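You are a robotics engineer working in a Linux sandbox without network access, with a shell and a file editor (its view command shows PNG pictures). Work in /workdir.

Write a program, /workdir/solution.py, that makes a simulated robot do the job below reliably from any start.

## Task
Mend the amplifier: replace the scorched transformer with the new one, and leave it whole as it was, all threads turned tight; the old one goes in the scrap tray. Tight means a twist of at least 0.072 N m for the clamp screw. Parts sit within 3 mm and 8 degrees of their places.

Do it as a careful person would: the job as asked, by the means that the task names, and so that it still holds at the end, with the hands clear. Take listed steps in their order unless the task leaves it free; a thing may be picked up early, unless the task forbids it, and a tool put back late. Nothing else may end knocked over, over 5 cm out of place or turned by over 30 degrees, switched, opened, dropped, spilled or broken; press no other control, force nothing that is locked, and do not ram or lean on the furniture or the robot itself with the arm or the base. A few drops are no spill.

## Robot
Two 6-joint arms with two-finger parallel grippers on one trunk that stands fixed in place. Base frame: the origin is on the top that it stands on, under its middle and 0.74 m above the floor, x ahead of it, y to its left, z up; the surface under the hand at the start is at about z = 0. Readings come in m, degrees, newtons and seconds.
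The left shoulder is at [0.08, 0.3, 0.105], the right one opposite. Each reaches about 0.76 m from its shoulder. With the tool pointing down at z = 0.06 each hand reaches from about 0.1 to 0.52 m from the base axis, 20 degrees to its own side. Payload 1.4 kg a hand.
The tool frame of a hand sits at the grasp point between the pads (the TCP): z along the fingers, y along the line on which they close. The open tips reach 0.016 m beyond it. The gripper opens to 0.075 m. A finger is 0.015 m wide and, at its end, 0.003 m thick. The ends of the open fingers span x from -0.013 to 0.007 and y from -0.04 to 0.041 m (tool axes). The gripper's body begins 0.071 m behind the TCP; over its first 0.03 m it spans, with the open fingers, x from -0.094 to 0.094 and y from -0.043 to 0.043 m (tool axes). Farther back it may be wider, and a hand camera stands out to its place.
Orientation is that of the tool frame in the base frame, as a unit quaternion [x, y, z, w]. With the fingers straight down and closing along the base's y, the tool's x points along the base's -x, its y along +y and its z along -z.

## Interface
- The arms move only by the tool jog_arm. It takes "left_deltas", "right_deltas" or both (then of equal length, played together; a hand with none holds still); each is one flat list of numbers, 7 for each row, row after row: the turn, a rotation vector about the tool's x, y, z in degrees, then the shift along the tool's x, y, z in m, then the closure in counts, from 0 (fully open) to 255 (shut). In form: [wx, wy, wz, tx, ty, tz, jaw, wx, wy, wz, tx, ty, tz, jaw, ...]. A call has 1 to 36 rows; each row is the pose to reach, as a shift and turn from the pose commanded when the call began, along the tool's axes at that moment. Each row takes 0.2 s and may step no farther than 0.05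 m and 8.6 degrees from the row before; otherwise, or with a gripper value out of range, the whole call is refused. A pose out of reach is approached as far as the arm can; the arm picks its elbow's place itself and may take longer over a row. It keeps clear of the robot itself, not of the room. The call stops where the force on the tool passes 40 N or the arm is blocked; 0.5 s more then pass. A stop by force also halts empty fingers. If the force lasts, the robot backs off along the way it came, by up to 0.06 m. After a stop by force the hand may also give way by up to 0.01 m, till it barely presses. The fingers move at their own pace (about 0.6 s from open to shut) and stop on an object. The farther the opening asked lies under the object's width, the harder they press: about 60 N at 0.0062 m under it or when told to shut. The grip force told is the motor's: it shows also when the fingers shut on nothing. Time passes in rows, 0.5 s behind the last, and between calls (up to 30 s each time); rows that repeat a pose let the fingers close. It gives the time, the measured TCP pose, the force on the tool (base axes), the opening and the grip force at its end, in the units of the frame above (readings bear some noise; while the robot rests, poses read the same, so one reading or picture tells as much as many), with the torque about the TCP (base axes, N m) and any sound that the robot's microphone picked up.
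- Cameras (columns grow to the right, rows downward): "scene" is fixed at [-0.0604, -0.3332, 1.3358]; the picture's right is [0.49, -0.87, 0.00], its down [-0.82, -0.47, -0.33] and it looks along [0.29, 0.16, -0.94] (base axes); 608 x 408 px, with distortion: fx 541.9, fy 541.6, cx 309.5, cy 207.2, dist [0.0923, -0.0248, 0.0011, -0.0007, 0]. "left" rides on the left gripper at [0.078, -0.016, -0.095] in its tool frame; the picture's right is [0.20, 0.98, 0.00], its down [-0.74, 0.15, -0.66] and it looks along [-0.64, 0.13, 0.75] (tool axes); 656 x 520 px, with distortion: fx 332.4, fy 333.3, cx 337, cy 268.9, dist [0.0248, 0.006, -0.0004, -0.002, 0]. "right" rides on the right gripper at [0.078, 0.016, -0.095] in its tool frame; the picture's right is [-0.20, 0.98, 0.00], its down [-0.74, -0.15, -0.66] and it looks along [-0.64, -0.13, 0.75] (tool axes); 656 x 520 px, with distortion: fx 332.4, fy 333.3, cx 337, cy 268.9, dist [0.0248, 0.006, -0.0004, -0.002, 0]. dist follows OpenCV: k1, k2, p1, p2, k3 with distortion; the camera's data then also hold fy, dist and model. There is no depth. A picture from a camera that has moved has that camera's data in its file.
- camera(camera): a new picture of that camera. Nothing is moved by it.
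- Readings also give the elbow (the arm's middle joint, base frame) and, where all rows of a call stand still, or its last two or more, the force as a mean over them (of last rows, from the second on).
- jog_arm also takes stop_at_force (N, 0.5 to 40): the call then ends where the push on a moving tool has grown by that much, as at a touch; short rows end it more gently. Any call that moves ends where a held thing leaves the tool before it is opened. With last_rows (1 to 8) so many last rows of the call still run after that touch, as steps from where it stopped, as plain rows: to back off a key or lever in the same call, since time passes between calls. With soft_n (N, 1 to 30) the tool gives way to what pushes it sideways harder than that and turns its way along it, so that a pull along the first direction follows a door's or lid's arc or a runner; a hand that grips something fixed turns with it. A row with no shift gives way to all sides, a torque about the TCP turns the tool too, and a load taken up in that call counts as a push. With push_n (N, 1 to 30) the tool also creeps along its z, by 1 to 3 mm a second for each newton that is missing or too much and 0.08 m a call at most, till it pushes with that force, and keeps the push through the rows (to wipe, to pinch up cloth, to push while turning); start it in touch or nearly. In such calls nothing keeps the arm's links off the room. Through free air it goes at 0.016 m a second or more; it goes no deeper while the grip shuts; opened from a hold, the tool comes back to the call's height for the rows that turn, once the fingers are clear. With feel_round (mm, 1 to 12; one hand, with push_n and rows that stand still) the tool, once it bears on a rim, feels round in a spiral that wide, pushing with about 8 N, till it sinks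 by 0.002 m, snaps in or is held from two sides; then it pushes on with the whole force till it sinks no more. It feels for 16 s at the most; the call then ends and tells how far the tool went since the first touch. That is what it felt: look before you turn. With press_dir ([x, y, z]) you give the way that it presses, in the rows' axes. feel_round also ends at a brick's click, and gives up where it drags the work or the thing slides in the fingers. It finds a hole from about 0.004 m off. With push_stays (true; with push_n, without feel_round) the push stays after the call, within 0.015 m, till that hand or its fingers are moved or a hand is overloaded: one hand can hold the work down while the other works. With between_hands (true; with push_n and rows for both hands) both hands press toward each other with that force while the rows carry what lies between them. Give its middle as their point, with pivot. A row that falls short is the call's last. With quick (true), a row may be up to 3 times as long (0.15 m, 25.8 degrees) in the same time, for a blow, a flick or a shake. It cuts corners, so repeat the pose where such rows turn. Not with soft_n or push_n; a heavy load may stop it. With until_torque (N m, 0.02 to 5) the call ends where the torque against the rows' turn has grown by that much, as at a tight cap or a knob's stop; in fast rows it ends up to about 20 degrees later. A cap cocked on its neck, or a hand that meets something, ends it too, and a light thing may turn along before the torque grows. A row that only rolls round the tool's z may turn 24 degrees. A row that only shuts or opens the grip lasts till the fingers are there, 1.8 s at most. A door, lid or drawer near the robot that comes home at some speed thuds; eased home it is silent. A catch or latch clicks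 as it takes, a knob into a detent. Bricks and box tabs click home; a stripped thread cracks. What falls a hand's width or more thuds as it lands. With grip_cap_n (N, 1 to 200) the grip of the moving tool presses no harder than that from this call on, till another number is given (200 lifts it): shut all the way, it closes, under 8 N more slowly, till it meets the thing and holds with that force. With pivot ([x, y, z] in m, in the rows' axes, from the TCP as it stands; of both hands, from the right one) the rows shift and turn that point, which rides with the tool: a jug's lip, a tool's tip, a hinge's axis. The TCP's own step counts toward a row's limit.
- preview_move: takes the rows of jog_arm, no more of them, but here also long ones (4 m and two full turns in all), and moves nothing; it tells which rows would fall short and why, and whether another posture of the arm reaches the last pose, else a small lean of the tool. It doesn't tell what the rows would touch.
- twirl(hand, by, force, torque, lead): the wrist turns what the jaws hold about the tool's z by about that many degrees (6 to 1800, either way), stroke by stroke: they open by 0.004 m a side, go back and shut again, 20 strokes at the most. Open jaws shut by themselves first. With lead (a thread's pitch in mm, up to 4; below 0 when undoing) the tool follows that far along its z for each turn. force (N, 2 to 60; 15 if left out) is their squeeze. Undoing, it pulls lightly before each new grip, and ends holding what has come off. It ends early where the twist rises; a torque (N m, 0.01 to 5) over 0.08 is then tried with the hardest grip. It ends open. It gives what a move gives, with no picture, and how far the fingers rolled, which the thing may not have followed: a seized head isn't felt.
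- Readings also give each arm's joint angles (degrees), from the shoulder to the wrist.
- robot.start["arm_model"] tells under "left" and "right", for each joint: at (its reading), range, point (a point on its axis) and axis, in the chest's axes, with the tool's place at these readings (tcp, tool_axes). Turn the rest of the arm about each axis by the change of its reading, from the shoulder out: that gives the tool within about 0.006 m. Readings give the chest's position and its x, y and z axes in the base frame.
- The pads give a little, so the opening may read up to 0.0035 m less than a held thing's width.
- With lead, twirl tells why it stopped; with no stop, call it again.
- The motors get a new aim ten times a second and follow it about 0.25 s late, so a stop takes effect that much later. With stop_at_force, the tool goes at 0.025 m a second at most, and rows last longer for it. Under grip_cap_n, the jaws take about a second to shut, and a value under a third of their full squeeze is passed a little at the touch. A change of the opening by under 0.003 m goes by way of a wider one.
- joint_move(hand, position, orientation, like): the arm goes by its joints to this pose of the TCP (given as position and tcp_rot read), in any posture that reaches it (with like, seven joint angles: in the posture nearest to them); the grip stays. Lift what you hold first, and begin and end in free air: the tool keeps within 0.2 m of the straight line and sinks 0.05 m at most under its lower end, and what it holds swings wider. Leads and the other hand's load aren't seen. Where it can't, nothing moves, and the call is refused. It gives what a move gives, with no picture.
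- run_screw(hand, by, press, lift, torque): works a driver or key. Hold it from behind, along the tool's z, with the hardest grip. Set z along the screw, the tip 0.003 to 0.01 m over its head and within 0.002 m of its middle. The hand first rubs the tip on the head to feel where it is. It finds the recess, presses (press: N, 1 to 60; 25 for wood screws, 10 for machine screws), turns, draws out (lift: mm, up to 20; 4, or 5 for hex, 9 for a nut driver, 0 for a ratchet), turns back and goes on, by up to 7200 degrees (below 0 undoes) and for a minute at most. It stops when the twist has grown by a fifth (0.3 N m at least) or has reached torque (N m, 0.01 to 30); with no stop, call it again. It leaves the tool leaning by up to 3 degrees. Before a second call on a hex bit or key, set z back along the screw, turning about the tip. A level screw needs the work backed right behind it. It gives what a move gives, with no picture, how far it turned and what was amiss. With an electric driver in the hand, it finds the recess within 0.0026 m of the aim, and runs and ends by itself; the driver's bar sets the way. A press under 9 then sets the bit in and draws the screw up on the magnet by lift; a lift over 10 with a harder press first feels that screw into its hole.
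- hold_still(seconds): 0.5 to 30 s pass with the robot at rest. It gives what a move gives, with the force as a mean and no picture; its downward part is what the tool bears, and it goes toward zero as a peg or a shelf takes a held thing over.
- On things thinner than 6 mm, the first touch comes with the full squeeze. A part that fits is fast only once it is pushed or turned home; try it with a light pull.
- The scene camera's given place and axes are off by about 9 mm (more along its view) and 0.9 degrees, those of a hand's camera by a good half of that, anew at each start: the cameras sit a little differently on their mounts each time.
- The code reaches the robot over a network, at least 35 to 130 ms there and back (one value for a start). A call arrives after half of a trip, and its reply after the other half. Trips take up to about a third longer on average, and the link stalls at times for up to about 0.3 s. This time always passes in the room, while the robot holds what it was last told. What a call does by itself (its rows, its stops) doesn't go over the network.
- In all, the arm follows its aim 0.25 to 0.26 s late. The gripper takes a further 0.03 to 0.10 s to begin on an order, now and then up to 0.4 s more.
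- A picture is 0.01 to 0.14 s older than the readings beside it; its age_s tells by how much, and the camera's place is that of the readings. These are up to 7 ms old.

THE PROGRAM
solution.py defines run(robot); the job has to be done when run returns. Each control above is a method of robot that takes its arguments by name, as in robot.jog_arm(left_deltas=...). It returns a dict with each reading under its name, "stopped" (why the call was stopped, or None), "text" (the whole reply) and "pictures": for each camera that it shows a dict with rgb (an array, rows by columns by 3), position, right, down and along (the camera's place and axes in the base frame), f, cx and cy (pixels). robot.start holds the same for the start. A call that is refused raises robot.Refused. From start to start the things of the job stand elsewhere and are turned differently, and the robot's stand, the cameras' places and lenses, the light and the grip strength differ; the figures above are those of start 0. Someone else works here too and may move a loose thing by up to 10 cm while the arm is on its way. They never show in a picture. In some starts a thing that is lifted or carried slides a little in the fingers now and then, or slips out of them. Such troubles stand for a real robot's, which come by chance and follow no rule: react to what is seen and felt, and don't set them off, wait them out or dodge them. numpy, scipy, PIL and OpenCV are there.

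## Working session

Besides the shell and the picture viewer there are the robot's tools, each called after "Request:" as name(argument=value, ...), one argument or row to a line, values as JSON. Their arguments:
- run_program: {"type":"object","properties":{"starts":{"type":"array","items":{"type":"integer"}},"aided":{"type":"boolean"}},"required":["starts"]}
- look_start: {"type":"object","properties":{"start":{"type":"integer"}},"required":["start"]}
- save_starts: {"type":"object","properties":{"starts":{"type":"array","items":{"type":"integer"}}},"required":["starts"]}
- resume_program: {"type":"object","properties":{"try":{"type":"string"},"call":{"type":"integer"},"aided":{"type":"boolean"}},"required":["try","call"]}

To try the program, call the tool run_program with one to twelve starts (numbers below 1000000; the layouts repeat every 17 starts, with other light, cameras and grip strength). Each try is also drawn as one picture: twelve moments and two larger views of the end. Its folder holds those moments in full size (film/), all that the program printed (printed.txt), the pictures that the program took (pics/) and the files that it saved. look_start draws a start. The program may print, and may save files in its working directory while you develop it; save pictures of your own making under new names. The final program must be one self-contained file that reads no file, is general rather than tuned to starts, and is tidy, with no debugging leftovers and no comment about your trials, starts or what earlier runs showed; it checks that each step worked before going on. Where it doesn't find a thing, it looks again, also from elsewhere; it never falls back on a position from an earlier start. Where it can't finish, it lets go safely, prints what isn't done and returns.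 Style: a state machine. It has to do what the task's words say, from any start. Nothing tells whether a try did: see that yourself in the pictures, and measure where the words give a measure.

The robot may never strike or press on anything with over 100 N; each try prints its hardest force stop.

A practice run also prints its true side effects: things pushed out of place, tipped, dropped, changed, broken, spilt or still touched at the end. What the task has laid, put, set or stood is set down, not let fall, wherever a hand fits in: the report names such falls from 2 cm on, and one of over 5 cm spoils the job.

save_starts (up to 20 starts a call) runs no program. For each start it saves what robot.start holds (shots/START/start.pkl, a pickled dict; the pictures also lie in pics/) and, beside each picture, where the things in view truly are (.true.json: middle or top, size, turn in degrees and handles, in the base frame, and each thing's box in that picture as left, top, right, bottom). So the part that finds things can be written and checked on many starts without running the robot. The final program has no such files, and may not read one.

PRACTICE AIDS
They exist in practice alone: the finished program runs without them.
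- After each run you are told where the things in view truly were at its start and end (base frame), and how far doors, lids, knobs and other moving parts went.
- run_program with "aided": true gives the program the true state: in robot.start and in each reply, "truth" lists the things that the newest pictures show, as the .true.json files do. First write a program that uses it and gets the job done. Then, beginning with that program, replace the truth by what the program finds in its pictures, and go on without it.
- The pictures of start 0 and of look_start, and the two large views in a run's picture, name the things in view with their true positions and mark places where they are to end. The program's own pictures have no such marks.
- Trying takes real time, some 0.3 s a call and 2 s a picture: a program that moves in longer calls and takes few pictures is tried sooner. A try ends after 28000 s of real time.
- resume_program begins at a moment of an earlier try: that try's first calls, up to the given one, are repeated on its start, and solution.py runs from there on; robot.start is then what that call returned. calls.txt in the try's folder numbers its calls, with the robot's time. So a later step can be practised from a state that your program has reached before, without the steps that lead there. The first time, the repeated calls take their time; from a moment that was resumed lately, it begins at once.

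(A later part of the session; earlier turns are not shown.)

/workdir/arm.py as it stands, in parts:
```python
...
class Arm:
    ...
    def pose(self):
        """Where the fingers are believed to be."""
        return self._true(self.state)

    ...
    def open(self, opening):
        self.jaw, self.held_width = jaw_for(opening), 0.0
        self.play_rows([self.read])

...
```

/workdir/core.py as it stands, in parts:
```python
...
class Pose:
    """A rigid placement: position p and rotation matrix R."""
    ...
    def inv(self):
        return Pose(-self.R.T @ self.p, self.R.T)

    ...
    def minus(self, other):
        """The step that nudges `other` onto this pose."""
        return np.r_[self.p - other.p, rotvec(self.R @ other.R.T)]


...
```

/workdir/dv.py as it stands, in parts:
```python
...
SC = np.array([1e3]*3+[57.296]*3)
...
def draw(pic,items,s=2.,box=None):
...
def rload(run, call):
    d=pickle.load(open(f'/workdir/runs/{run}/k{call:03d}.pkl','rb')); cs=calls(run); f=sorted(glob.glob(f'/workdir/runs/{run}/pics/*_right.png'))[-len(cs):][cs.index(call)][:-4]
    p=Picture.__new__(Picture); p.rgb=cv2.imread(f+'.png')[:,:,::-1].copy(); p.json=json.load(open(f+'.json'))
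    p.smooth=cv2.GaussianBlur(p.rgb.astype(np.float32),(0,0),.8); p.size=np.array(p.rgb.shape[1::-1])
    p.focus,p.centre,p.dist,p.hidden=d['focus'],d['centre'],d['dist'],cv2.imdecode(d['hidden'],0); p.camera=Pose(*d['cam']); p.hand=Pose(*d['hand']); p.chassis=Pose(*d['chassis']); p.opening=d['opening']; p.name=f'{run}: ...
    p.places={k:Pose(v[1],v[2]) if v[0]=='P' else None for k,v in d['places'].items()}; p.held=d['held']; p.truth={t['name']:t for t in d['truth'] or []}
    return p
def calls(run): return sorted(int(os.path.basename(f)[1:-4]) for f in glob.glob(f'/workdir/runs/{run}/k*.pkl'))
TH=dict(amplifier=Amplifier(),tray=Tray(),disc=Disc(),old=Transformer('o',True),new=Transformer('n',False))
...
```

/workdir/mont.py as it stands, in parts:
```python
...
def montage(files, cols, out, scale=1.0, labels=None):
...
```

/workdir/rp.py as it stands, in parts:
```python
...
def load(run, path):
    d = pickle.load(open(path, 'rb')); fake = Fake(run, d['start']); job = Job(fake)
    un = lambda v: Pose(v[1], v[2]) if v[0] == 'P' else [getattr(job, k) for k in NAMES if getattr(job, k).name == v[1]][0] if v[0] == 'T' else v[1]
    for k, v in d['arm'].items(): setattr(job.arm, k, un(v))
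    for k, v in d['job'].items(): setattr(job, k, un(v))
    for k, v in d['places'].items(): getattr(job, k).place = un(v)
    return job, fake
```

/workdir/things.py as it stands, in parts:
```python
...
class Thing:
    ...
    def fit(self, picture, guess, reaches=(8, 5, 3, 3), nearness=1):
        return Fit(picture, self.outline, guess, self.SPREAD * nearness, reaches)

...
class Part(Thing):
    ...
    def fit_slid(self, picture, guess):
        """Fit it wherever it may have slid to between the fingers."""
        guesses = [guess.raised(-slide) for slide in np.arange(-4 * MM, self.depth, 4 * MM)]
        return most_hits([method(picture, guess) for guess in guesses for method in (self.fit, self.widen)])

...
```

Request:
run_program(
  starts=[126,127,128,129,130,131,132,133,134,135,136,137],
  aided=true,
)

```text
start 126: the program ran to its end; ended at 470 s after 318 calls; force stops 0; side effects: none; picture: runs/047_start126/film.png
truly, at the start (base frame, m): amplifier chassis middle [0.252, -0.139, 0.031], turned -107.0 degrees; new transformer middle [0.293, -0.393, 0.024], turned -172.0 degrees; clamp disc middle [0.255, -0.103, 0.053], turned -107.0 degrees; scorched transformer middle [0.252, -0.112, 0.037], turned -107.0 degrees; yellow test lead middle [0.32, 0.32, 0.003]; red test lead middle [0.319, 0.43, 0.003]; spares board middle [0.297, -0.413, 0.011], turned -87.0 degrees; scrap tray middle [0.303, 0.143, 0.015], turned -67.0 degrees; yellow plug middle [0.196, 0.293, 0.007], turned -90.0 degrees; yellow plug middle [0.196, 0.347, 0.007], turned -90.0 degrees; cross screwdriver middle [0.3, -0.475, 0.024], turned 3.0 degrees; red plug middle [0.206, 0.403, 0.007], turned -90.0 degrees; leaflet middle [0.575, -0.098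, 0.133], turned -93.0 degrees; red plug middle [0.206, 0.457, 0.007], turned -90.0 degrees; blue test lead middle [0.319, -0.61, 0.003]; yellow polishing cloth middle [0.519, 0.61, 0.017], its own corners [[0.501, 0.616, 0.001], [0.475, 0.54, 0.001], [0.579, 0.601, 0.001], [0.61, 0.663, 0.001]], 22% lying open
truly, at the end (base frame, m): amplifier chassis middle [0.252, -0.139, 0.031], turned -107.0 degrees; new transformer middle [0.253, -0.112, 0.037], turned -107.0 degrees; clamp disc middle [0.255, -0.103, 0.053], turned -107.0 degrees; scorched transformer middle [0.27, 0.121, 0.019], turned -106.0 degrees; red test lead middle [0.319, 0.43, 0.003]; yellow test lead middle [0.32, 0.32, 0.003]; spares board middle [0.297, -0.413, 0.011], turned -87.0 degrees; red plug middle [0.206, 0.403, 0.007], turned -90.0 degrees; red plug middle [0.206, 0.457, 0.007], turned -90.0 degrees; yellow plug middle [0.196, 0.347, 0.007], turned -90.0 degrees; cross screwdriver middle [0.3, -0.475, 0.024], turned 3.0 degrees; yellow plug middle [0.196, 0.293, 0.007], turned -90.0 degrees; yellow polishing cloth middle [0.519, 0.61, 0.017], its own corners [[0.501, 0.616, 0.001], [0.475, 0.54, 0.001], [0.579, 0.601, 0.001], [0.61, 0.663, 0.001]], 22% lying open; scrap tray middle [0.303, 0.143, 0.015], turned -67.0 degrees; drive drum middle [0.03, -0.445, 0.013], turned -86.0 degrees; blue test lead middle [0.319, -0.61, 0.003]
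The clamp screw went in by 5.30 turns, to 0.17 N m.
The amplifier is mended.

start 127: the program ran to its end; ended at 454 s after 316 calls; force stops 0; side effects: none; picture: runs/047_start127/film.png
truly, at the start (base frame, m): amplifier chassis middle [0.283, -0.192, 0.031], turned -74.0 degrees; new transformer middle [0.466, -0.236, 0.015], turned 68.0 degrees; clamp disc middle [0.266, -0.16, 0.053], turned -74.0 degrees; scorched transformer middle [0.269, -0.17, 0.037], turned -74.0 degrees; yellow test lead middle [0.37, 0.27, 0.003]; red test lead middle [0.369, 0.38, 0.003]; yellow plug middle [0.246, 0.297, 0.007], turned -90.0 degrees; yellow plug middle [0.246, 0.243, 0.007], turned -90.0 degrees; spares board middle [0.373, -0.46, 0.011], turned -88.0 degrees; scrap tray middle [0.35, 0.09, 0.015], turned -107.0 degrees; cross screwdriver middle [0.375, -0.522, 0.024], turned 2.0 degrees; leaflet middle [0.637, -0.193, 0.133], turned -91.0 degrees; yellow polishing cloth middle [0.569, 0.56, 0.017], its own corners [[0.551, 0.566, 0.001], [0.525, 0.49, 0.001], [0.629, 0.551, 0.001], [0.66, 0.613, 0.001]], 22% lying open; blue test lead middle [0.369, -0.66, 0.003]; drive drum middle [0.08, -0.495, 0.013], turned -86.0 degrees
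truly, at the end (base frame, m): amplifier chassis middle [0.284, -0.192, 0.031], turned -74.0 degrees; new transformer middle [0.269, -0.17, 0.037], turned -74.0 degrees; clamp disc middle [0.266, -0.161, 0.053], turned -76.0 degrees; scorched transformer middle [0.325, 0.091, 0.019], turned -111.0 degrees; red test lead middle [0.369, 0.38, 0.003]; yellow plug middle [0.246, 0.297, 0.007], turned -90.0 degrees; yellow test lead middle [0.37, 0.27, 0.003]; spares board middle [0.373, -0.46, 0.011], turned -88.0 degrees; yellow plug middle [0.246, 0.243, 0.007], turned -90.0 degrees; cross screwdriver middle [0.375, -0.522, 0.024], turned 2.0 degrees; yellow polishing cloth middle [0.569, 0.56, 0.017], its own corners [[0.551, 0.566, 0.001], [0.525, 0.49, 0.001], [0.629, 0.551, 0.001], [0.66, 0.613, 0.001]], 22% lying open; leaflet middle [0.637, -0.193, 0.133], turned -91.0 degrees; drive drum middle [0.08, -0.495, 0.013], turned -86.0 degrees; scrap tray middle [0.35, 0.09, 0.015], turned -107.0 degrees; blue test lead middle [0.369, -0.66, 0.003]
The clamp screw went in by 5.23 turns, to 0.28 N m.
The amplifier is mended.

start 128: the program ran to its end; ended at 515 s after 346 calls; force stops 0; side effects: none; picture: runs/047_start128/film.png
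truly, at the start (base frame, m): amplifier chassis middle [0.377, -0.118, 0.031], turned -89.0 degrees; new transformer middle [0.216, -0.119, 0.015], turned 8.0 degrees; clamp disc middle [0.368, -0.083, 0.053], turned -89.0 degrees; scorched transformer middle [0.369, -0.093, 0.037], turned -89.0 degrees; yellow test lead middle [0.32, 0.32, 0.003]; spares board middle [0.301, -0.398, 0.011], turned -99.0 degrees; red test lead middle [0.319, 0.43, 0.003]; scrap tray middle [0.299, 0.14, 0.015], turned -71.0 degrees; cross screwdriver middle [0.291, -0.459, 0.024], turned -9.0 degrees; yellow plug middle [0.196, 0.293, 0.007], turned -90.0 degrees; leaflet middle [0.589, -0.164, 0.133], turned -89.0 degrees; yellow plug middle [0.196, 0.347, 0.007], turned -90.0 degrees; red plug middle [0.206, 0.403, 0.007], turned -90.0 degrees; red plug middle [0.206, 0.457, 0.007], turned -90.0 degrees; blue test lead middle [0.319, -0.61, 0.003]; yellow polishing cloth middle [0.519, 0.61, 0.017], its own corners [[0.501, 0.616, 0.001], [0.475, 0.54, 0.001], [0.579, 0.601, 0.001], [0.61, 0.663, 0.001]], 22% lying open
truly, at the end (base frame, m): amplifier chassis middle [0.377, -0.118, 0.031], turned -89.0 degrees; new transformer middle [0.369, -0.093, 0.037], turned -89.0 degrees; clamp disc middle [0.37, -0.083, 0.053], turned -91.0 degrees; scorched transformer middle [0.269, 0.122, 0.019], turned -103.0 degrees; red test lead middle [0.319, 0.43, 0.003]; spares board middle [0.301, -0.398, 0.011], turned -99.0 degrees; yellow test lead middle [0.32, 0.32, 0.003]; red plug middle [0.206, 0.403, 0.007], turned -90.0 degrees; red plug middle [0.206, 0.457, 0.007], turned -90.0 degrees; cross screwdriver middle [0.291, -0.459, 0.024], turned -9.0 degrees; yellow plug middle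 [0.196, 0.347, 0.007], turned -90.0 degrees; yellow plug middle [0.196, 0.293, 0.007], turned -90.0 degrees; yellow polishing cloth middle [0.519, 0.61, 0.017], its own corners [[0.501, 0.616, 0.001], [0.475, 0.54, 0.001], [0.579, 0.601, 0.001], [0.61, 0.663, 0.001]], 22% lying open; scrap tray middle [0.299, 0.14, 0.015], turned -71.0 degrees; leaflet middle [0.589, -0.164, 0.133], turned -89.0 degrees; blue test lead middle [0.319, -0.61, 0.003]
The clamp screw went in by 5.23 turns, to 0.12 N m.
The amplifier is mended.

start 129: the program ran to its end; ended at 476 s after 320 calls; force stops 0; side effects: none; picture: runs/047_start129/film.png
truly, at the start (base frame, m): amplifier chassis middle [0.23, -0.16, 0.031], turned -84.0 degrees; new transformer middle [0.47, -0.356, 0.024], turned 45.0 degrees; clamp disc middle [0.219, -0.126, 0.053], turned -84.0 degrees; scorched transformer middle [0.22, -0.136, 0.037], turned -84.0 degrees; scrap top [0.34, 0.096, 0.004], turned -104.0 degrees; yellow test lead middle [0.37, 0.27, 0.003]; red test lead middle [0.369, 0.38, 0.003]; yellow plug middle [0.246, 0.297, 0.007], turned -90.0 degrees; spares board middle [0.358, -0.434, 0.011], turned -96.0 degrees; red plug middle [0.256, 0.353, 0.007], turned -90.0 degrees; yellow plug middle [0.246, 0.243, 0.007], turned -90.0 degrees; red plug middle [0.256, 0.407, 0.007], turned -90.0 degrees; cross screwdriver middle [0.351, -0.496, 0.024], turned -6.0 degrees; scrap tray middle [0.34, 0.096, 0.015], turned -104.0 degrees; leaflet middle [0.639, -0.164, 0.133], turned -91.0 degrees; yellow polishing cloth middle [0.569, 0.56, 0.017], its own corners [[0.551, 0.566, 0.001], [0.525, 0.49, 0.001], [0.629, 0.551, 0.001], [0.66, 0.613, 0.001]], 22% lying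 open
truly, at the end (base frame, m): amplifier chassis middle [0.231, -0.16, 0.031], turned -84.0 degrees; new transformer middle [0.221, -0.136, 0.037], turned -84.0 degrees; clamp disc middle [0.219, -0.126, 0.053], turned -84.0 degrees; scorched transformer middle [0.315, 0.095, 0.019], turned -111.0 degrees; scrap top [0.34, 0.096, 0.004], turned -104.0 degrees; red test lead middle [0.369, 0.38, 0.003]; red plug middle [0.256, 0.407, 0.007], turned -90.0 degrees; red plug middle [0.256, 0.353, 0.007], turned -90.0 degrees; spares board middle [0.358, -0.434, 0.011], turned -96.0 degrees; yellow plug middle [0.246, 0.297, 0.007], turned -90.0 degrees; yellow test lead middle [0.37, 0.27, 0.003]; cross screwdriver middle [0.351, -0.496, 0.024], turned -6.0 degrees; yellow plug middle [0.246, 0.243, 0.007], turned -90.0 degrees; yellow polishing cloth middle [0.569, 0.56, 0.017], its own corners [[0.551, 0.566, 0.001], [0.525, 0.49, 0.001], [0.629, 0.551, 0.001], [0.66, 0.613, 0.001]], 22% lying open; drive drum middle [0.08, -0.495, 0.013], turned -86.0 degrees; leaflet middle [0.639, -0.164, 0.133], turned -91.0 degrees
The clamp screw went in by 5.28 turns, to 0.24 N m.
The amplifier is mended.

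start 130: the program ran to its end; ended at 502 s after 312 calls; force stops 0; side effects: none; picture: runs/047_start130/film.png
truly, at the start (base frame, m): amplifier chassis middle [0.287, -0.157, 0.031], turned -86.0 degrees; new transformer middle [0.381, -0.412, 0.024], turned 41.0 degrees; clamp disc middle [0.276, -0.122, 0.053], turned -86.0 degrees; scorched transformer middle [0.277, -0.132, 0.037], turned -86.0 degrees; scrap top [0.377, 0.147, 0.004], turned -97.0 degrees; yellow test lead middle [0.32, 0.32, 0.003]; leaflet middle [0.558, -0.181, 0.133], turned -90.0 degrees; scrap tray middle [0.377, 0.147, 0.015], turned -97.0 degrees; red test lead middle [0.319, 0.43, 0.003]; spares board middle [0.298, -0.424, 0.011], turned -94.0 degrees; cross screwdriver middle [0.293, -0.486, 0.024], turned -4.0 degrees; blue test lead middle [0.319, -0.61, 0.003]; yellow polishing cloth middle [0.519, 0.61, 0.017], its own corners [[0.501, 0.616, 0.001], [0.475, 0.54, 0.001], [0.579, 0.601, 0.001], [0.61, 0.663, 0.001]], 22% lying open; blue plug middle [0.196, -0.637, 0.007], turned -90.0 degrees; drive drum middle [0.03, -0.445, 0.013], turned -86.0 degrees
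truly, at the end (base frame, m): amplifier chassis middle [0.287, -0.157, 0.031], turned -86.0 degrees; new transformer middle [0.278, -0.132, 0.037], turned -86.0 degrees; clamp disc middle [0.277, -0.123, 0.053], turned -86.0 degrees; clamp screw middle [0.276, -0.122, 0.052], turned 43.0 degrees; scorched transformer middle [0.35, 0.142, 0.019], turned -110.0 degrees; scrap top [0.377, 0.147, 0.004], turned -97.0 degrees; red test lead middle [0.319, 0.43, 0.003]; yellow test lead middle [0.32, 0.32, 0.003]; spares board middle [0.298, -0.424, 0.011], turned -94.0 degrees; cross screwdriver middle [0.293, -0.486, 0.024], turned -4.0 degrees; leaflet middle [0.558, -0.181, 0.133], turned -90.0 degrees; yellow polishing cloth middle [0.519, 0.61, 0.017], its own corners [[0.501, 0.616, 0.001], [0.475, 0.54, 0.001], [0.579, 0.601, 0.001], [0.61, 0.663, 0.001]], 22% lying open; scrap tray middle [0.377, 0.147, 0.015], turned -97.0 degrees; blue plug middle [0.196, -0.583, 0.007], turned -90.0 degrees; blue test lead middle [0.319, -0.61, 0.003]; drive drum middle [0.03, -0.445, 0.013], turned -86.0 degrees
The clamp screw went in by 5.28 turns, to 0.12 N m.
The amplifier is mended.

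start 131: the program ran to its end; ended at 459 s after 316 calls; force stops 0; side effects: none; picture: runs/047_start131/film.png
truly, at the start (base frame, m): amplifier chassis middle [0.283, -0.189, 0.031], turned -47.0 degrees; new transformer middle [0.366, -0.454, 0.024], turned -141.0 degrees; clamp disc middle [0.253, -0.168, 0.053], turned -47.0 degrees; scorched transformer middle [0.259, -0.175, 0.037], turned -47.0 degrees; scrap top [0.37, 0.088, 0.004], turned -94.0 degrees; yellow test lead middle [0.37, 0.27, 0.003]; red test lead middle [0.369, 0.38, 0.003]; yellow plug middle [0.246, 0.297, 0.007], turned -90.0 degrees; red plug middle [0.256, 0.353, 0.007], turned -90.0 degrees; yellow plug middle [0.246, 0.243, 0.007], turned -90.0 degrees; red plug middle [0.256, 0.407, 0.007], turned -90.0 degrees; spares board middle [0.346, -0.471, 0.011], turned -86.0 degrees; leaflet middle [0.618, -0.234, 0.133], turned -92.0 degrees; scrap tray middle [0.37, 0.088, 0.015], turned -94.0 degrees; cross screwdriver middle [0.35, -0.533, 0.024], turned 4.0 degrees; yellow polishing cloth middle [0.569, 0.56, 0.017], its own corners [[0.551, 0.566, 0.001], [0.525, 0.49, 0.001], [0.629, 0.551, 0.001], [0.66, 0.613, 0.001]], 22% lying open
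truly, at the end (base frame, m): amplifier chassis middle [0.283, -0.189, 0.031], turned -47.0 degrees; new transformer middle [0.259, -0.175, 0.037], turned -48.0 degrees; clamp disc middle [0.253, -0.168, 0.053], turned -48.0 degrees; scorched transformer middle [0.345, 0.084, 0.019], turned -112.0 degrees; scrap top [0.37, 0.088, 0.004], turned -94.0 degrees; red test lead middle [0.369, 0.38, 0.003]; red plug middle [0.256, 0.407, 0.007], turned -90.0 degrees; red plug middle [0.256, 0.353, 0.007], turned -90.0 degrees; yellow plug middle [0.246, 0.297, 0.007], turned -90.0 degrees; yellow test lead middle [0.37, 0.27, 0.003]; spares board middle [0.346, -0.471, 0.011], turned -86.0 degrees; yellow plug middle [0.246, 0.243, 0.007], turned -90.0 degrees; cross screwdriver middle [0.35, -0.533, 0.024], turned 4.0 degrees; leaflet middle [0.618, -0.234, 0.133], turned -92.0 degrees; yellow polishing cloth middle [0.569, 0.56, 0.017], its own corners [[0.551, 0.566, 0.001], [0.525, 0.49, 0.001], [0.629, 0.551, 0.001], [0.66, 0.613, 0.001]], 22% lying open; drive drum middle [0.08, -0.495, 0.013], turned -86.0 degrees
The clamp screw went in by 5.21 turns, to 0.21 N m.
The amplifier is mended.

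start 132: the program ran to its end; ended at 515 s after 358 calls; force stops 0; side effects: none; picture: runs/047_start132/film.png
truly, at the start (base frame, m): amplifier chassis middle [0.417, -0.204, 0.031], turned -91.0 degrees; new transformer middle [0.264, -0.288, 0.015], turned 146.0 degrees; clamp disc middle [0.41, -0.169, 0.053], turned -91.0 degrees; clamp screw middle [0.41, -0.169, 0.052], turned -91.0 degrees; scorched transformer middle [0.41, -0.178, 0.037], turned -91.0 degrees; scrap top [0.373, 0.118, 0.004], turned -72.0 degrees; yellow test lead middle [0.37, 0.27, 0.003]; red test lead middle [0.369, 0.38, 0.003]; yellow plug middle [0.246, 0.297, 0.007], turned -90.0 degrees; red plug middle [0.256, 0.353, 0.007], turned -90.0 degrees; yellow plug middle [0.246, 0.243, 0.007], turned -90.0 degrees; scrap tray middle [0.373, 0.118, 0.015], turned -72.0 degrees; spares board middle [0.34, -0.48, 0.011], turned -93.0 degrees; leaflet middle [0.625, -0.188, 0.133], turned -89.0 degrees; cross screwdriver middle [0.337, -0.542, 0.024], turned -3.0 degrees; yellow polishing cloth middle [0.569, 0.56, 0.017], its own corners [[0.551, 0.566, 0.001], [0.525, 0.49, 0.001], [0.629, 0.551, 0.001], [0.66, 0.613, 0.001]], 22% lying open
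truly, at the end (base frame, m): amplifier chassis middle [0.418, -0.204, 0.031], turned -91.0 degrees; new transformer middle [0.41, -0.178, 0.037], turned -92.0 degrees; clamp disc middle [0.41, -0.169, 0.053], turned -92.0 degrees; clamp screw middle [0.41, -0.169, 0.052], turned 13.0 degrees; scrap top [0.373, 0.118, 0.004], turned -72.0 degrees; red test lead middle [0.369, 0.38, 0.003]; red plug middle [0.256, 0.353, 0.007], turned -90.0 degrees; yellow plug middle [0.246, 0.297, 0.007], turned -90.0 degrees; yellow test lead middle [0.37, 0.27, 0.003]; spares board middle [0.34, -0.48, 0.011], turned -93.0 degrees; yellow plug middle [0.246, 0.243, 0.007], turned -90.0 degrees; cross screwdriver middle [0.337, -0.542, 0.024], turned -3.0 degrees; yellow polishing cloth middle [0.569, 0.56, 0.017], its own corners [[0.551, 0.566, 0.001], [0.525, 0.49, 0.001], [0.629, 0.551, 0.001], [0.66, 0.613, 0.001]], 22% lying open; drive drum middle [0.08, -0.495, 0.013], turned -86.0 degrees; leaflet middle [0.625, -0.188, 0.133], turned -89.0 degrees; scrap tray middle [0.373, 0.118, 0.015], turned -72.0 degrees
The clamp screw went in by 5.25 turns, to 0.16 N m.
The amplifier is mended.

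start 133: the program ran to its end; ended at 483 s after 326 calls; force stops 0; side effects: none; picture: runs/047_start133/film.png
truly, at the start (base frame, m): amplifier chassis middle [0.235, -0.146, 0.031], turned -84.0 degrees; new transformer middle [0.414, -0.293, 0.018], turned 93.0 degrees; clamp disc middle [0.223, -0.112, 0.053], turned -84.0 degrees; clamp screw middle [0.223, -0.112, 0.052], turned -84.0 degrees; scorched transformer middle [0.224, -0.122, 0.037], turned -84.0 degrees; scrap top [0.299, 0.094, 0.004], turned -88.0 degrees; yellow test lead middle [0.32, 0.32, 0.003]; red test lead middle [0.319, 0.43, 0.003]; spares board middle [0.305, -0.428, 0.011], turned -86.0 degrees; yellow plug middle [0.196, 0.293, 0.007], turned -90.0 degrees; yellow plug middle [0.196, 0.347, 0.007], turned -90.0 degrees; cross screwdriver middle [0.309, -0.49, 0.024], turned 4.0 degrees; leaflet middle [0.566, -0.108, 0.133], turned -90.0 degrees; scrap tray middle [0.299, 0.094, 0.015], turned -88.0 degrees; red plug middle [0.206, 0.457, 0.007], turned -90.0 degrees; blue test lead middle [0.319, -0.61, 0.003]
truly, at the end (base frame, m): amplifier chassis middle [0.235, -0.146, 0.031], turned -84.0 degrees; new transformer middle [0.225, -0.121, 0.037], turned -84.0 degrees; clamp disc middle [0.223, -0.112, 0.053], turned -84.0 degrees; clamp screw middle [0.223, -0.112, 0.052], turned 7.0 degrees; scorched transformer middle [0.274, 0.087, 0.019], turned -105.0 degrees; scrap top [0.299, 0.094, 0.004], turned -88.0 degrees; red test lead middle [0.319, 0.43, 0.003]; yellow test lead middle [0.32, 0.32, 0.003]; red plug middle [0.206, 0.403, 0.007], turned -90.0 degrees; spares board middle [0.305, -0.428, 0.011], turned -86.0 degrees;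 yellow plug middle [0.196, 0.347, 0.007], turned -90.0 degrees; yellow plug middle [0.196, 0.293, 0.007], turned -90.0 degrees; cross screwdriver middle [0.309, -0.49, 0.024], turned 4.0 degrees; yellow polishing cloth middle [0.519, 0.61, 0.017], its own corners [[0.501, 0.616, 0.001], [0.475, 0.54, 0.001], [0.579, 0.601, 0.001], [0.61, 0.663, 0.001]], 22% lying open; leaflet middle [0.566, -0.108, 0.133], turned -90.0 degrees; blue plug middle [0.196, -0.583, 0.007], turned -90.0 degrees
The clamp screw went in by 5.29 turns, to 0.28 N m.
The amplifier is mended.

start 134: the program ran to its end; ended at 524 s after 366 calls; force stops 0; side effects: none; picture: runs/047_start134/film.png
truly, at the start (base frame, m): amplifier chassis middle [0.353, -0.117, 0.031], turned -102.0 degrees; new transformer middle [0.372, -0.327, 0.024], turned 41.0 degrees; clamp disc middle [0.353, -0.082, 0.053], turned -102.0 degrees; scorched transformer middle [0.351, -0.091, 0.037], turned -102.0 degrees; yellow test lead middle [0.32, 0.32, 0.003]; spares board middle [0.322, -0.413, 0.011], turned -86.0 degrees; red test lead middle [0.319, 0.43, 0.003]; scrap tray middle [0.311, 0.161, 0.015], turned -66.0 degrees; cross screwdriver middle [0.326, -0.475, 0.024], turned 4.0 degrees; leaflet middle [0.591, -0.18, 0.133], turned -90.0 degrees; yellow plug middle [0.196, 0.293, 0.007], turned -90.0 degrees; yellow plug middle [0.196, 0.347, 0.007], turned -90.0 degrees; red plug middle [0.206, 0.403, 0.007], turned -90.0 degrees; blue test lead middle [0.319, -0.61, 0.003]; yellow polishing cloth middle [0.519, 0.61, 0.017], its own corners [[0.501, 0.616, 0.001], [0.475, 0.54, 0.001], [0.579, 0.601, 0.001], [0.61, 0.663, 0.001]], 22% lying open; blue plug middle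 [0.196, -0.583, 0.007], turned -90.0 degrees
truly, at the end (base frame, m): amplifier chassis middle [0.353, -0.117, 0.031], turned -102.0 degrees; new transformer middle [0.351, -0.09, 0.037], turned -102.0 degrees; clamp disc middle [0.352, -0.081, 0.053], turned -102.0 degrees; scorched transformer middle [0.277, 0.139, 0.019], turned -103.0 degrees; red test lead middle [0.319, 0.43, 0.003]; yellow test lead middle [0.32, 0.32, 0.003]; spares board middle [0.322, -0.413, 0.011], turned -86.0 degrees; red plug middle [0.206, 0.403, 0.007], turned -90.0 degrees; yellow plug middle [0.196, 0.347, 0.007], turned -90.0 degrees; cross screwdriver middle [0.326, -0.475, 0.024], turned 4.0 degrees; yellow plug middle [0.196, 0.293, 0.007], turned -90.0 degrees; yellow polishing cloth middle [0.519, 0.61, 0.017], its own corners [[0.501, 0.616, 0.001], [0.475, 0.54, 0.001], [0.579, 0.601, 0.001], [0.61, 0.663, 0.001]], 22% lying open; scrap tray middle [0.311, 0.161, 0.015], turned -66.0 degrees; leaflet middle [0.591, -0.18, 0.133], turned -90.0 degrees; blue plug middle [0.196, -0.583, 0.007], turned -90.0 degrees; drive drum middle [0.03, -0.445, 0.013], turned -86.0 degrees
While trying to lay the scorched transformer in the scrap tray: the load has slipped out of the fingers.
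The clamp screw went in by 5.20 turns, to 0.11 N m.
The amplifier is mended.

start 135: the program ran to its end; ended at 476 s after 312 calls; force stops 0; side effects: none; picture: runs/047_start135/film.png
truly, at the start (base frame, m): amplifier chassis middle [0.256, -0.128, 0.031], turned -113.0 degrees; new transformer middle [0.395, -0.398, 0.024], turned 143.0 degrees; clamp disc middle [0.262, -0.093, 0.053], turned -113.0 degrees; scorched transformer middle [0.259, -0.102, 0.037], turned -113.0 degrees; scrap top [0.334, 0.155, 0.004], turned -86.0 degrees; yellow test lead middle [0.32, 0.32, 0.003]; red test lead middle [0.319, 0.43, 0.003]; scrap tray middle [0.334, 0.155, 0.015], turned -86.0 degrees; spares board middle [0.297, -0.417, 0.011], turned -96.0 degrees; leaflet middle [0.566, -0.158, 0.133], turned -89.0 degrees; yellow plug middle [0.196, 0.293, 0.007], turned -90.0 degrees; yellow plug middle [0.196, 0.347, 0.007], turned -90.0 degrees; cross screwdriver middle [0.291, -0.479, 0.024], turned -6.0 degrees; red plug middle [0.206, 0.457, 0.007], turned -90.0 degrees; blue test lead middle [0.319, -0.61, 0.003]; yellow polishing cloth middle [0.519, 0.61, 0.017], its own corners [[0.501, 0.616, 0.001], [0.475, 0.54, 0.001], [0.579, 0.601, 0.001], [0.61, 0.663, 0.001]], 22% lying open
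truly, at the end (base frame, m): amplifier chassis middle [0.256, -0.129, 0.031], turned -113.0 degrees; new transformer middle [0.259, -0.102, 0.037], turned -113.0 degrees; clamp disc middle [0.262, -0.093, 0.053], turned -113.0 degrees; scorched transformer middle [0.307, 0.146, 0.019], turned -107.0 degrees; scrap top [0.334, 0.155, 0.004], turned -86.0 degrees; red test lead middle [0.319, 0.43, 0.003]; yellow test lead middle [0.32, 0.32, 0.003]; spares board middle [0.297, -0.417, 0.011], turned -96.0 degrees; red plug middle [0.206, 0.403, 0.007], turned -90.0 degrees; yellow plug middle [0.196, 0.347, 0.007], turned -90.0 degrees; cross screwdriver middle [0.291, -0.479, 0.024], turned -6.0 degrees; yellow plug middle [0.196, 0.293, 0.007], turned -90.0 degrees; leaflet middle [0.566, -0.158, 0.133], turned -89.0 degrees; yellow polishing cloth middle [0.519, 0.61, 0.017], its own corners [[0.501, 0.616, 0.001], [0.475, 0.54, 0.001], [0.579, 0.601, 0.001], [0.61, 0.663, 0.001]], 22% lying open; scrap tray middle [0.334, 0.155, 0.015], turned -86.0 degrees; blue plug middle [0.196, -0.583, 0.007], turned -90.0 degrees
The clamp screw went in by 5.25 turns, to 0.21 N m.
The amplifier is mended.

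start 136: the program ran to its end; ended at 504 s after 326 calls; force stops 0; side effects: none; picture: runs/047_start136/film.png
truly, at the start (base frame, m): amplifier chassis middle [0.282, -0.186, 0.031], turned -115.0 degrees; new transformer middle [0.473, -0.357, 0.022], turned 156.0 degrees; clamp disc middle [0.289, -0.151, 0.053], turned -115.0 degrees; scorched transformer middle [0.285, -0.159, 0.037], turned -115.0 degrees; scrap top [0.337, 0.085, 0.004], turned -82.0 degrees; yellow test lead middle [0.37, 0.27, 0.003]; red test lead middle [0.369, 0.38, 0.003]; yellow plug middle [0.246, 0.297, 0.007], turned -90.0 degrees; red plug middle [0.256, 0.353, 0.007], turned -90.0 degrees; spares board middle [0.37, -0.46, 0.011], turned -90.0 degrees; leaflet middle [0.63, -0.195, 0.133], turned -90.0 degrees; cross screwdriver middle [0.37, -0.522, 0.024], turned 0.0 degrees; scrap tray middle [0.337, 0.085, 0.015], turned -82.0 degrees; yellow polishing cloth middle [0.569, 0.56, 0.017], its own corners [[0.551, 0.566, 0.001], [0.525, 0.49, 0.001], [0.629, 0.551, 0.001], [0.66, 0.613, 0.001]], 22% lying open; blue test lead middle [0.369, -0.66, 0.003]; drive drum middle [0.08, -0.495, 0.013], turned -86.0 degrees
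truly, at the end (base frame, m): amplifier chassis middle [0.282, -0.186, 0.031], turned -115.0 degrees; new transformer middle [0.286, -0.16, 0.037], turned -116.0 degrees; clamp disc middle [0.289, -0.151, 0.053], turned -115.0 degrees; clamp screw middle [0.289, -0.151, 0.052], turned -42.0 degrees; scorched transformer middle [0.302, 0.072, 0.019], turned -111.0 degrees; scrap top [0.337, 0.085, 0.004], turned -82.0 degrees; red test lead middle [0.369, 0.38, 0.003]; red plug middle [0.256, 0.353, 0.007], turned -90.0 degrees; yellow plug middle [0.246, 0.297, 0.007], turned -90.0 degrees; yellow test lead middle [0.37, 0.27, 0.003]; spares board middle [0.37, -0.46, 0.011], turned -90.0 degrees; cross screwdriver middle [0.37, -0.522, 0.024], turned 0.0 degrees; yellow polishing cloth middle [0.569, 0.56, 0.017], its own corners [[0.551, 0.566, 0.001], [0.525, 0.49, 0.001], [0.629, 0.551, 0.001], [0.66, 0.613, 0.001]], 22% lying open; drive drum middle [0.08, -0.495, 0.013], turned -86.0 degrees; leaflet middle [0.63, -0.195, 0.133], turned -90.0 degrees; scrap tray middle [0.337, 0.085, 0.015], turned -82.0 degrees
The clamp screw went in by 5.28 turns, to 0.24 N m.
The amplifier is mended.

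start 137: the program ran to its end; ended at 474 s after 322 calls; force stops 0; side effects: none; picture: runs/047_start137/film.png
truly, at the start (base frame, m): amplifier chassis middle [0.283, -0.12, 0.031], turned -86.0 degrees; new transformer middle [0.366, -0.371, 0.024], turned -11.0 degrees; clamp disc middle [0.272, -0.086, 0.053], turned -86.0 degrees; clamp screw middle [0.272, -0.086, 0.052], turned -86.0 degrees; scorched transformer middle [0.273, -0.095, 0.037], turned -86.0 degrees; scrap top [0.293, 0.129, 0.004], turned -91.0 degrees; yellow test lead middle [0.32, 0.32, 0.003]; spares board middle [0.32, -0.387, 0.011], turned -90.0 degrees; red test lead middle [0.319, 0.43, 0.003]; cross screwdriver middle [0.32, -0.449, 0.024], turned 0.0 degrees; yellow plug middle [0.196, 0.293, 0.007], turned -90.0 degrees; scrap tray middle [0.293, 0.129, 0.015], turned -91.0 degrees; leaflet middle [0.58, -0.145, 0.133], turned -90.0 degrees; blue test lead middle [0.319, -0.61, 0.003]; yellow polishing cloth middle [0.519, 0.61, 0.017], its own corners [[0.501, 0.616, 0.001], [0.475, 0.54, 0.001], [0.579, 0.601, 0.001], [0.61, 0.663, 0.001]], 22% lying open; drive drum middle [0.03, -0.445, 0.013], turned -86.0 degrees
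truly, at the end (base frame, m): amplifier chassis middle [0.283, -0.12, 0.031], turned -86.0 degrees; new transformer middle [0.274, -0.095, 0.037], turned -87.0 degrees; clamp disc middle [0.273, -0.085, 0.053], turned -86.0 degrees; scorched transformer middle [0.269, 0.123, 0.019], turned -102.0 degrees; scrap top [0.293, 0.13, 0.004], turned -91.0 degrees; red test lead middle [0.319, 0.43, 0.003]; spares board middle [0.32, -0.387, 0.011], turned -90.0 degrees; yellow test lead middle [0.32, 0.32, 0.003]; cross screwdriver middle [0.32, -0.449, 0.024], turned 0.0 degrees; yellow plug middle [0.196, 0.293, 0.007], turned -90.0 degrees; yellow polishing cloth middle [0.519, 0.61, 0.017], its own corners [[0.501, 0.616, 0.001], [0.475, 0.54, 0.001], [0.579, 0.601, 0.001], [0.61, 0.663, 0.001]], 22% lying open; leaflet middle [0.58, -0.145, 0.133], turned -90.0 degrees; scrap tray middle [0.293, 0.13, 0.015], turned -91.0 degrees; blue test lead middle [0.319, -0.61, 0.003]; drive drum middle [0.03, -0.445, 0.013], turned -86.0 degrees
The clamp screw went in by 5.27 turns, to 0.22 N m.
The amplifier is mended.
```

```bash
cd /workdir && python - <<'E'
from dv import *
ims=[];L=[]; T=TH['new']; run='046_start33'; cs=calls(run)
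for c in (180,182,184,190):
    p=rload(run,c); p.hidden*=0
    d=pickle.load(open(f'runs/{run}/k178.pkl','rb')); g=p.hand@Pose(*d['hand']).inv@Pose(*d['places']['new'][1:])
    f=T.fit(p,g); s=T.fit_slid(p,g); print(c,f.hits,f.shown,f.pose.minus(g)*SC,'|',s.hits,s.shown,s.pose.minus(g)*SC)
    if c in (182,184):
        for x in (f,s): ims.append(draw(p,[(T.outline,x.pose)],2.6,(200,230,450,420))); L.append(str(c))
montage(ims,2,'view/a.png',1,L)
E
grep -c TROUBLE runs/047*/log.txt | tr '\n' ' '; ./ev 047_start134 200 | head -20; ./ev 047_start132 200 | head
```

```text
180 99 124 [ 0.13  0.28 -0.25  0.61  0.    0.32] | 99 124 [ 0.13  0.28 -0.25  0.61  0.    0.32]
182 87 112 [-0.1  -0.15  0.16 -0.42  0.17 -0.25] | 97 123 [ 0.74  1.24 -0.58  5.2  -2.9   2.72]
184 99 123 [ 0.05 -0.07 -0.   -0.17 -0.2  -0.08] | 99 123 [ 0.05 -0.07 -0.01 -0.15 -0.19 -0.08]
190 95 124 [ 0.28  0.26 -0.21  0.5  -0.61  0.13] | 95 124 [ 0.29  0.27 -0.23  0.52 -0.65  0.16]
runs/047_start126/log.txt:0 runs/047_start127/log.txt:0 runs/047_start128/log.txt:0 runs/047_start129/log.txt:0 runs/047_start130/log.txt:0 runs/047_start131/log.txt:0 runs/047_start132/log.txt:0 runs/047_start133/log.txt:0 runs/047_start134/log.txt:1 runs/047_start135/log.txt:0 runs/047_start136/log.txt:0 runs/047_start137/log.txt:0 == PREPARE 0 == SURVEY 2 L4 SEARCH  SEARCH scr - | SEARCH new - TRUE [372. -327. 24.] 0 41.0
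L6  SEARCH scr 115/124 [334.8 165.4 0.5 0.7 111.9] | SEARCH new - TRUE [372. -327. 24.] 0 41.0
L8 amp - | SEARCH new 126/132 [383.6 -339.3 8.1 0.6 39.1] TRUE [372. -327. 24.] 0 41.0
== LOOSEN 21 == LIFT_DISC 116 grasp (135, 7)
== PARK_DISC 132 == LIFT_OLD 142 grasp (165, 21)
== SCRAP_OLD 155 spot [0. 36. 4. 0. 142.5] 1
!! TROUBLE the load has slipped out of the fingers ['scrap_old:995', 'set_down:1235', 'travel:1195', 'move:781', 'play_rows:769']
L159  sco - | SEARCH sco 102/106 [373.2 -83.7 22. 4.9 -100.1] TRUE [350. -90. 37.] 0 -101.0
== SCRAP_OLD 159 == LIFT_OLD 159 grasp (165, 21)
== SCRAP_OLD 173 spot [0. 36. 4. 0. 143.4] 1
== LIFT_NEW 183 grasp (-150, 0)
grasp (-150, 0)
== SEAT_NEW 196 == RETAKE_DISC 215 grasp (135, 7)
== SEAT_DISC 228 == TIGHTEN 255 
== PREPARE 0 == SURVEY 2 L4 SEARCH  SEARCH scr - | SEARCH new 113/125 [277.8 -293.2 -0.8 0.3 146.5] TRUE [264. -288. 15.] 0 146.0
L6  SEARCH scr 108/124 [388.6 132.3 -6.4 2.8 109.8]
== LOOSEN 23 == LIFT_DISC 118 grasp (135, 0)
== PARK_DISC 130 == LIFT_OLD 140 grasp (165, 21)
== SCRAP_OLD 153 spot [0. 36. 4. 0. 138.9] 1
== LIFT_NEW 163 grasp (135, 0)
grasp (135, 0)
== SEAT_NEW 176 == RETAKE_DISC 193 grasp (135, 0)
== SEAT_DISC 208 == TIGHTEN 231 
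```

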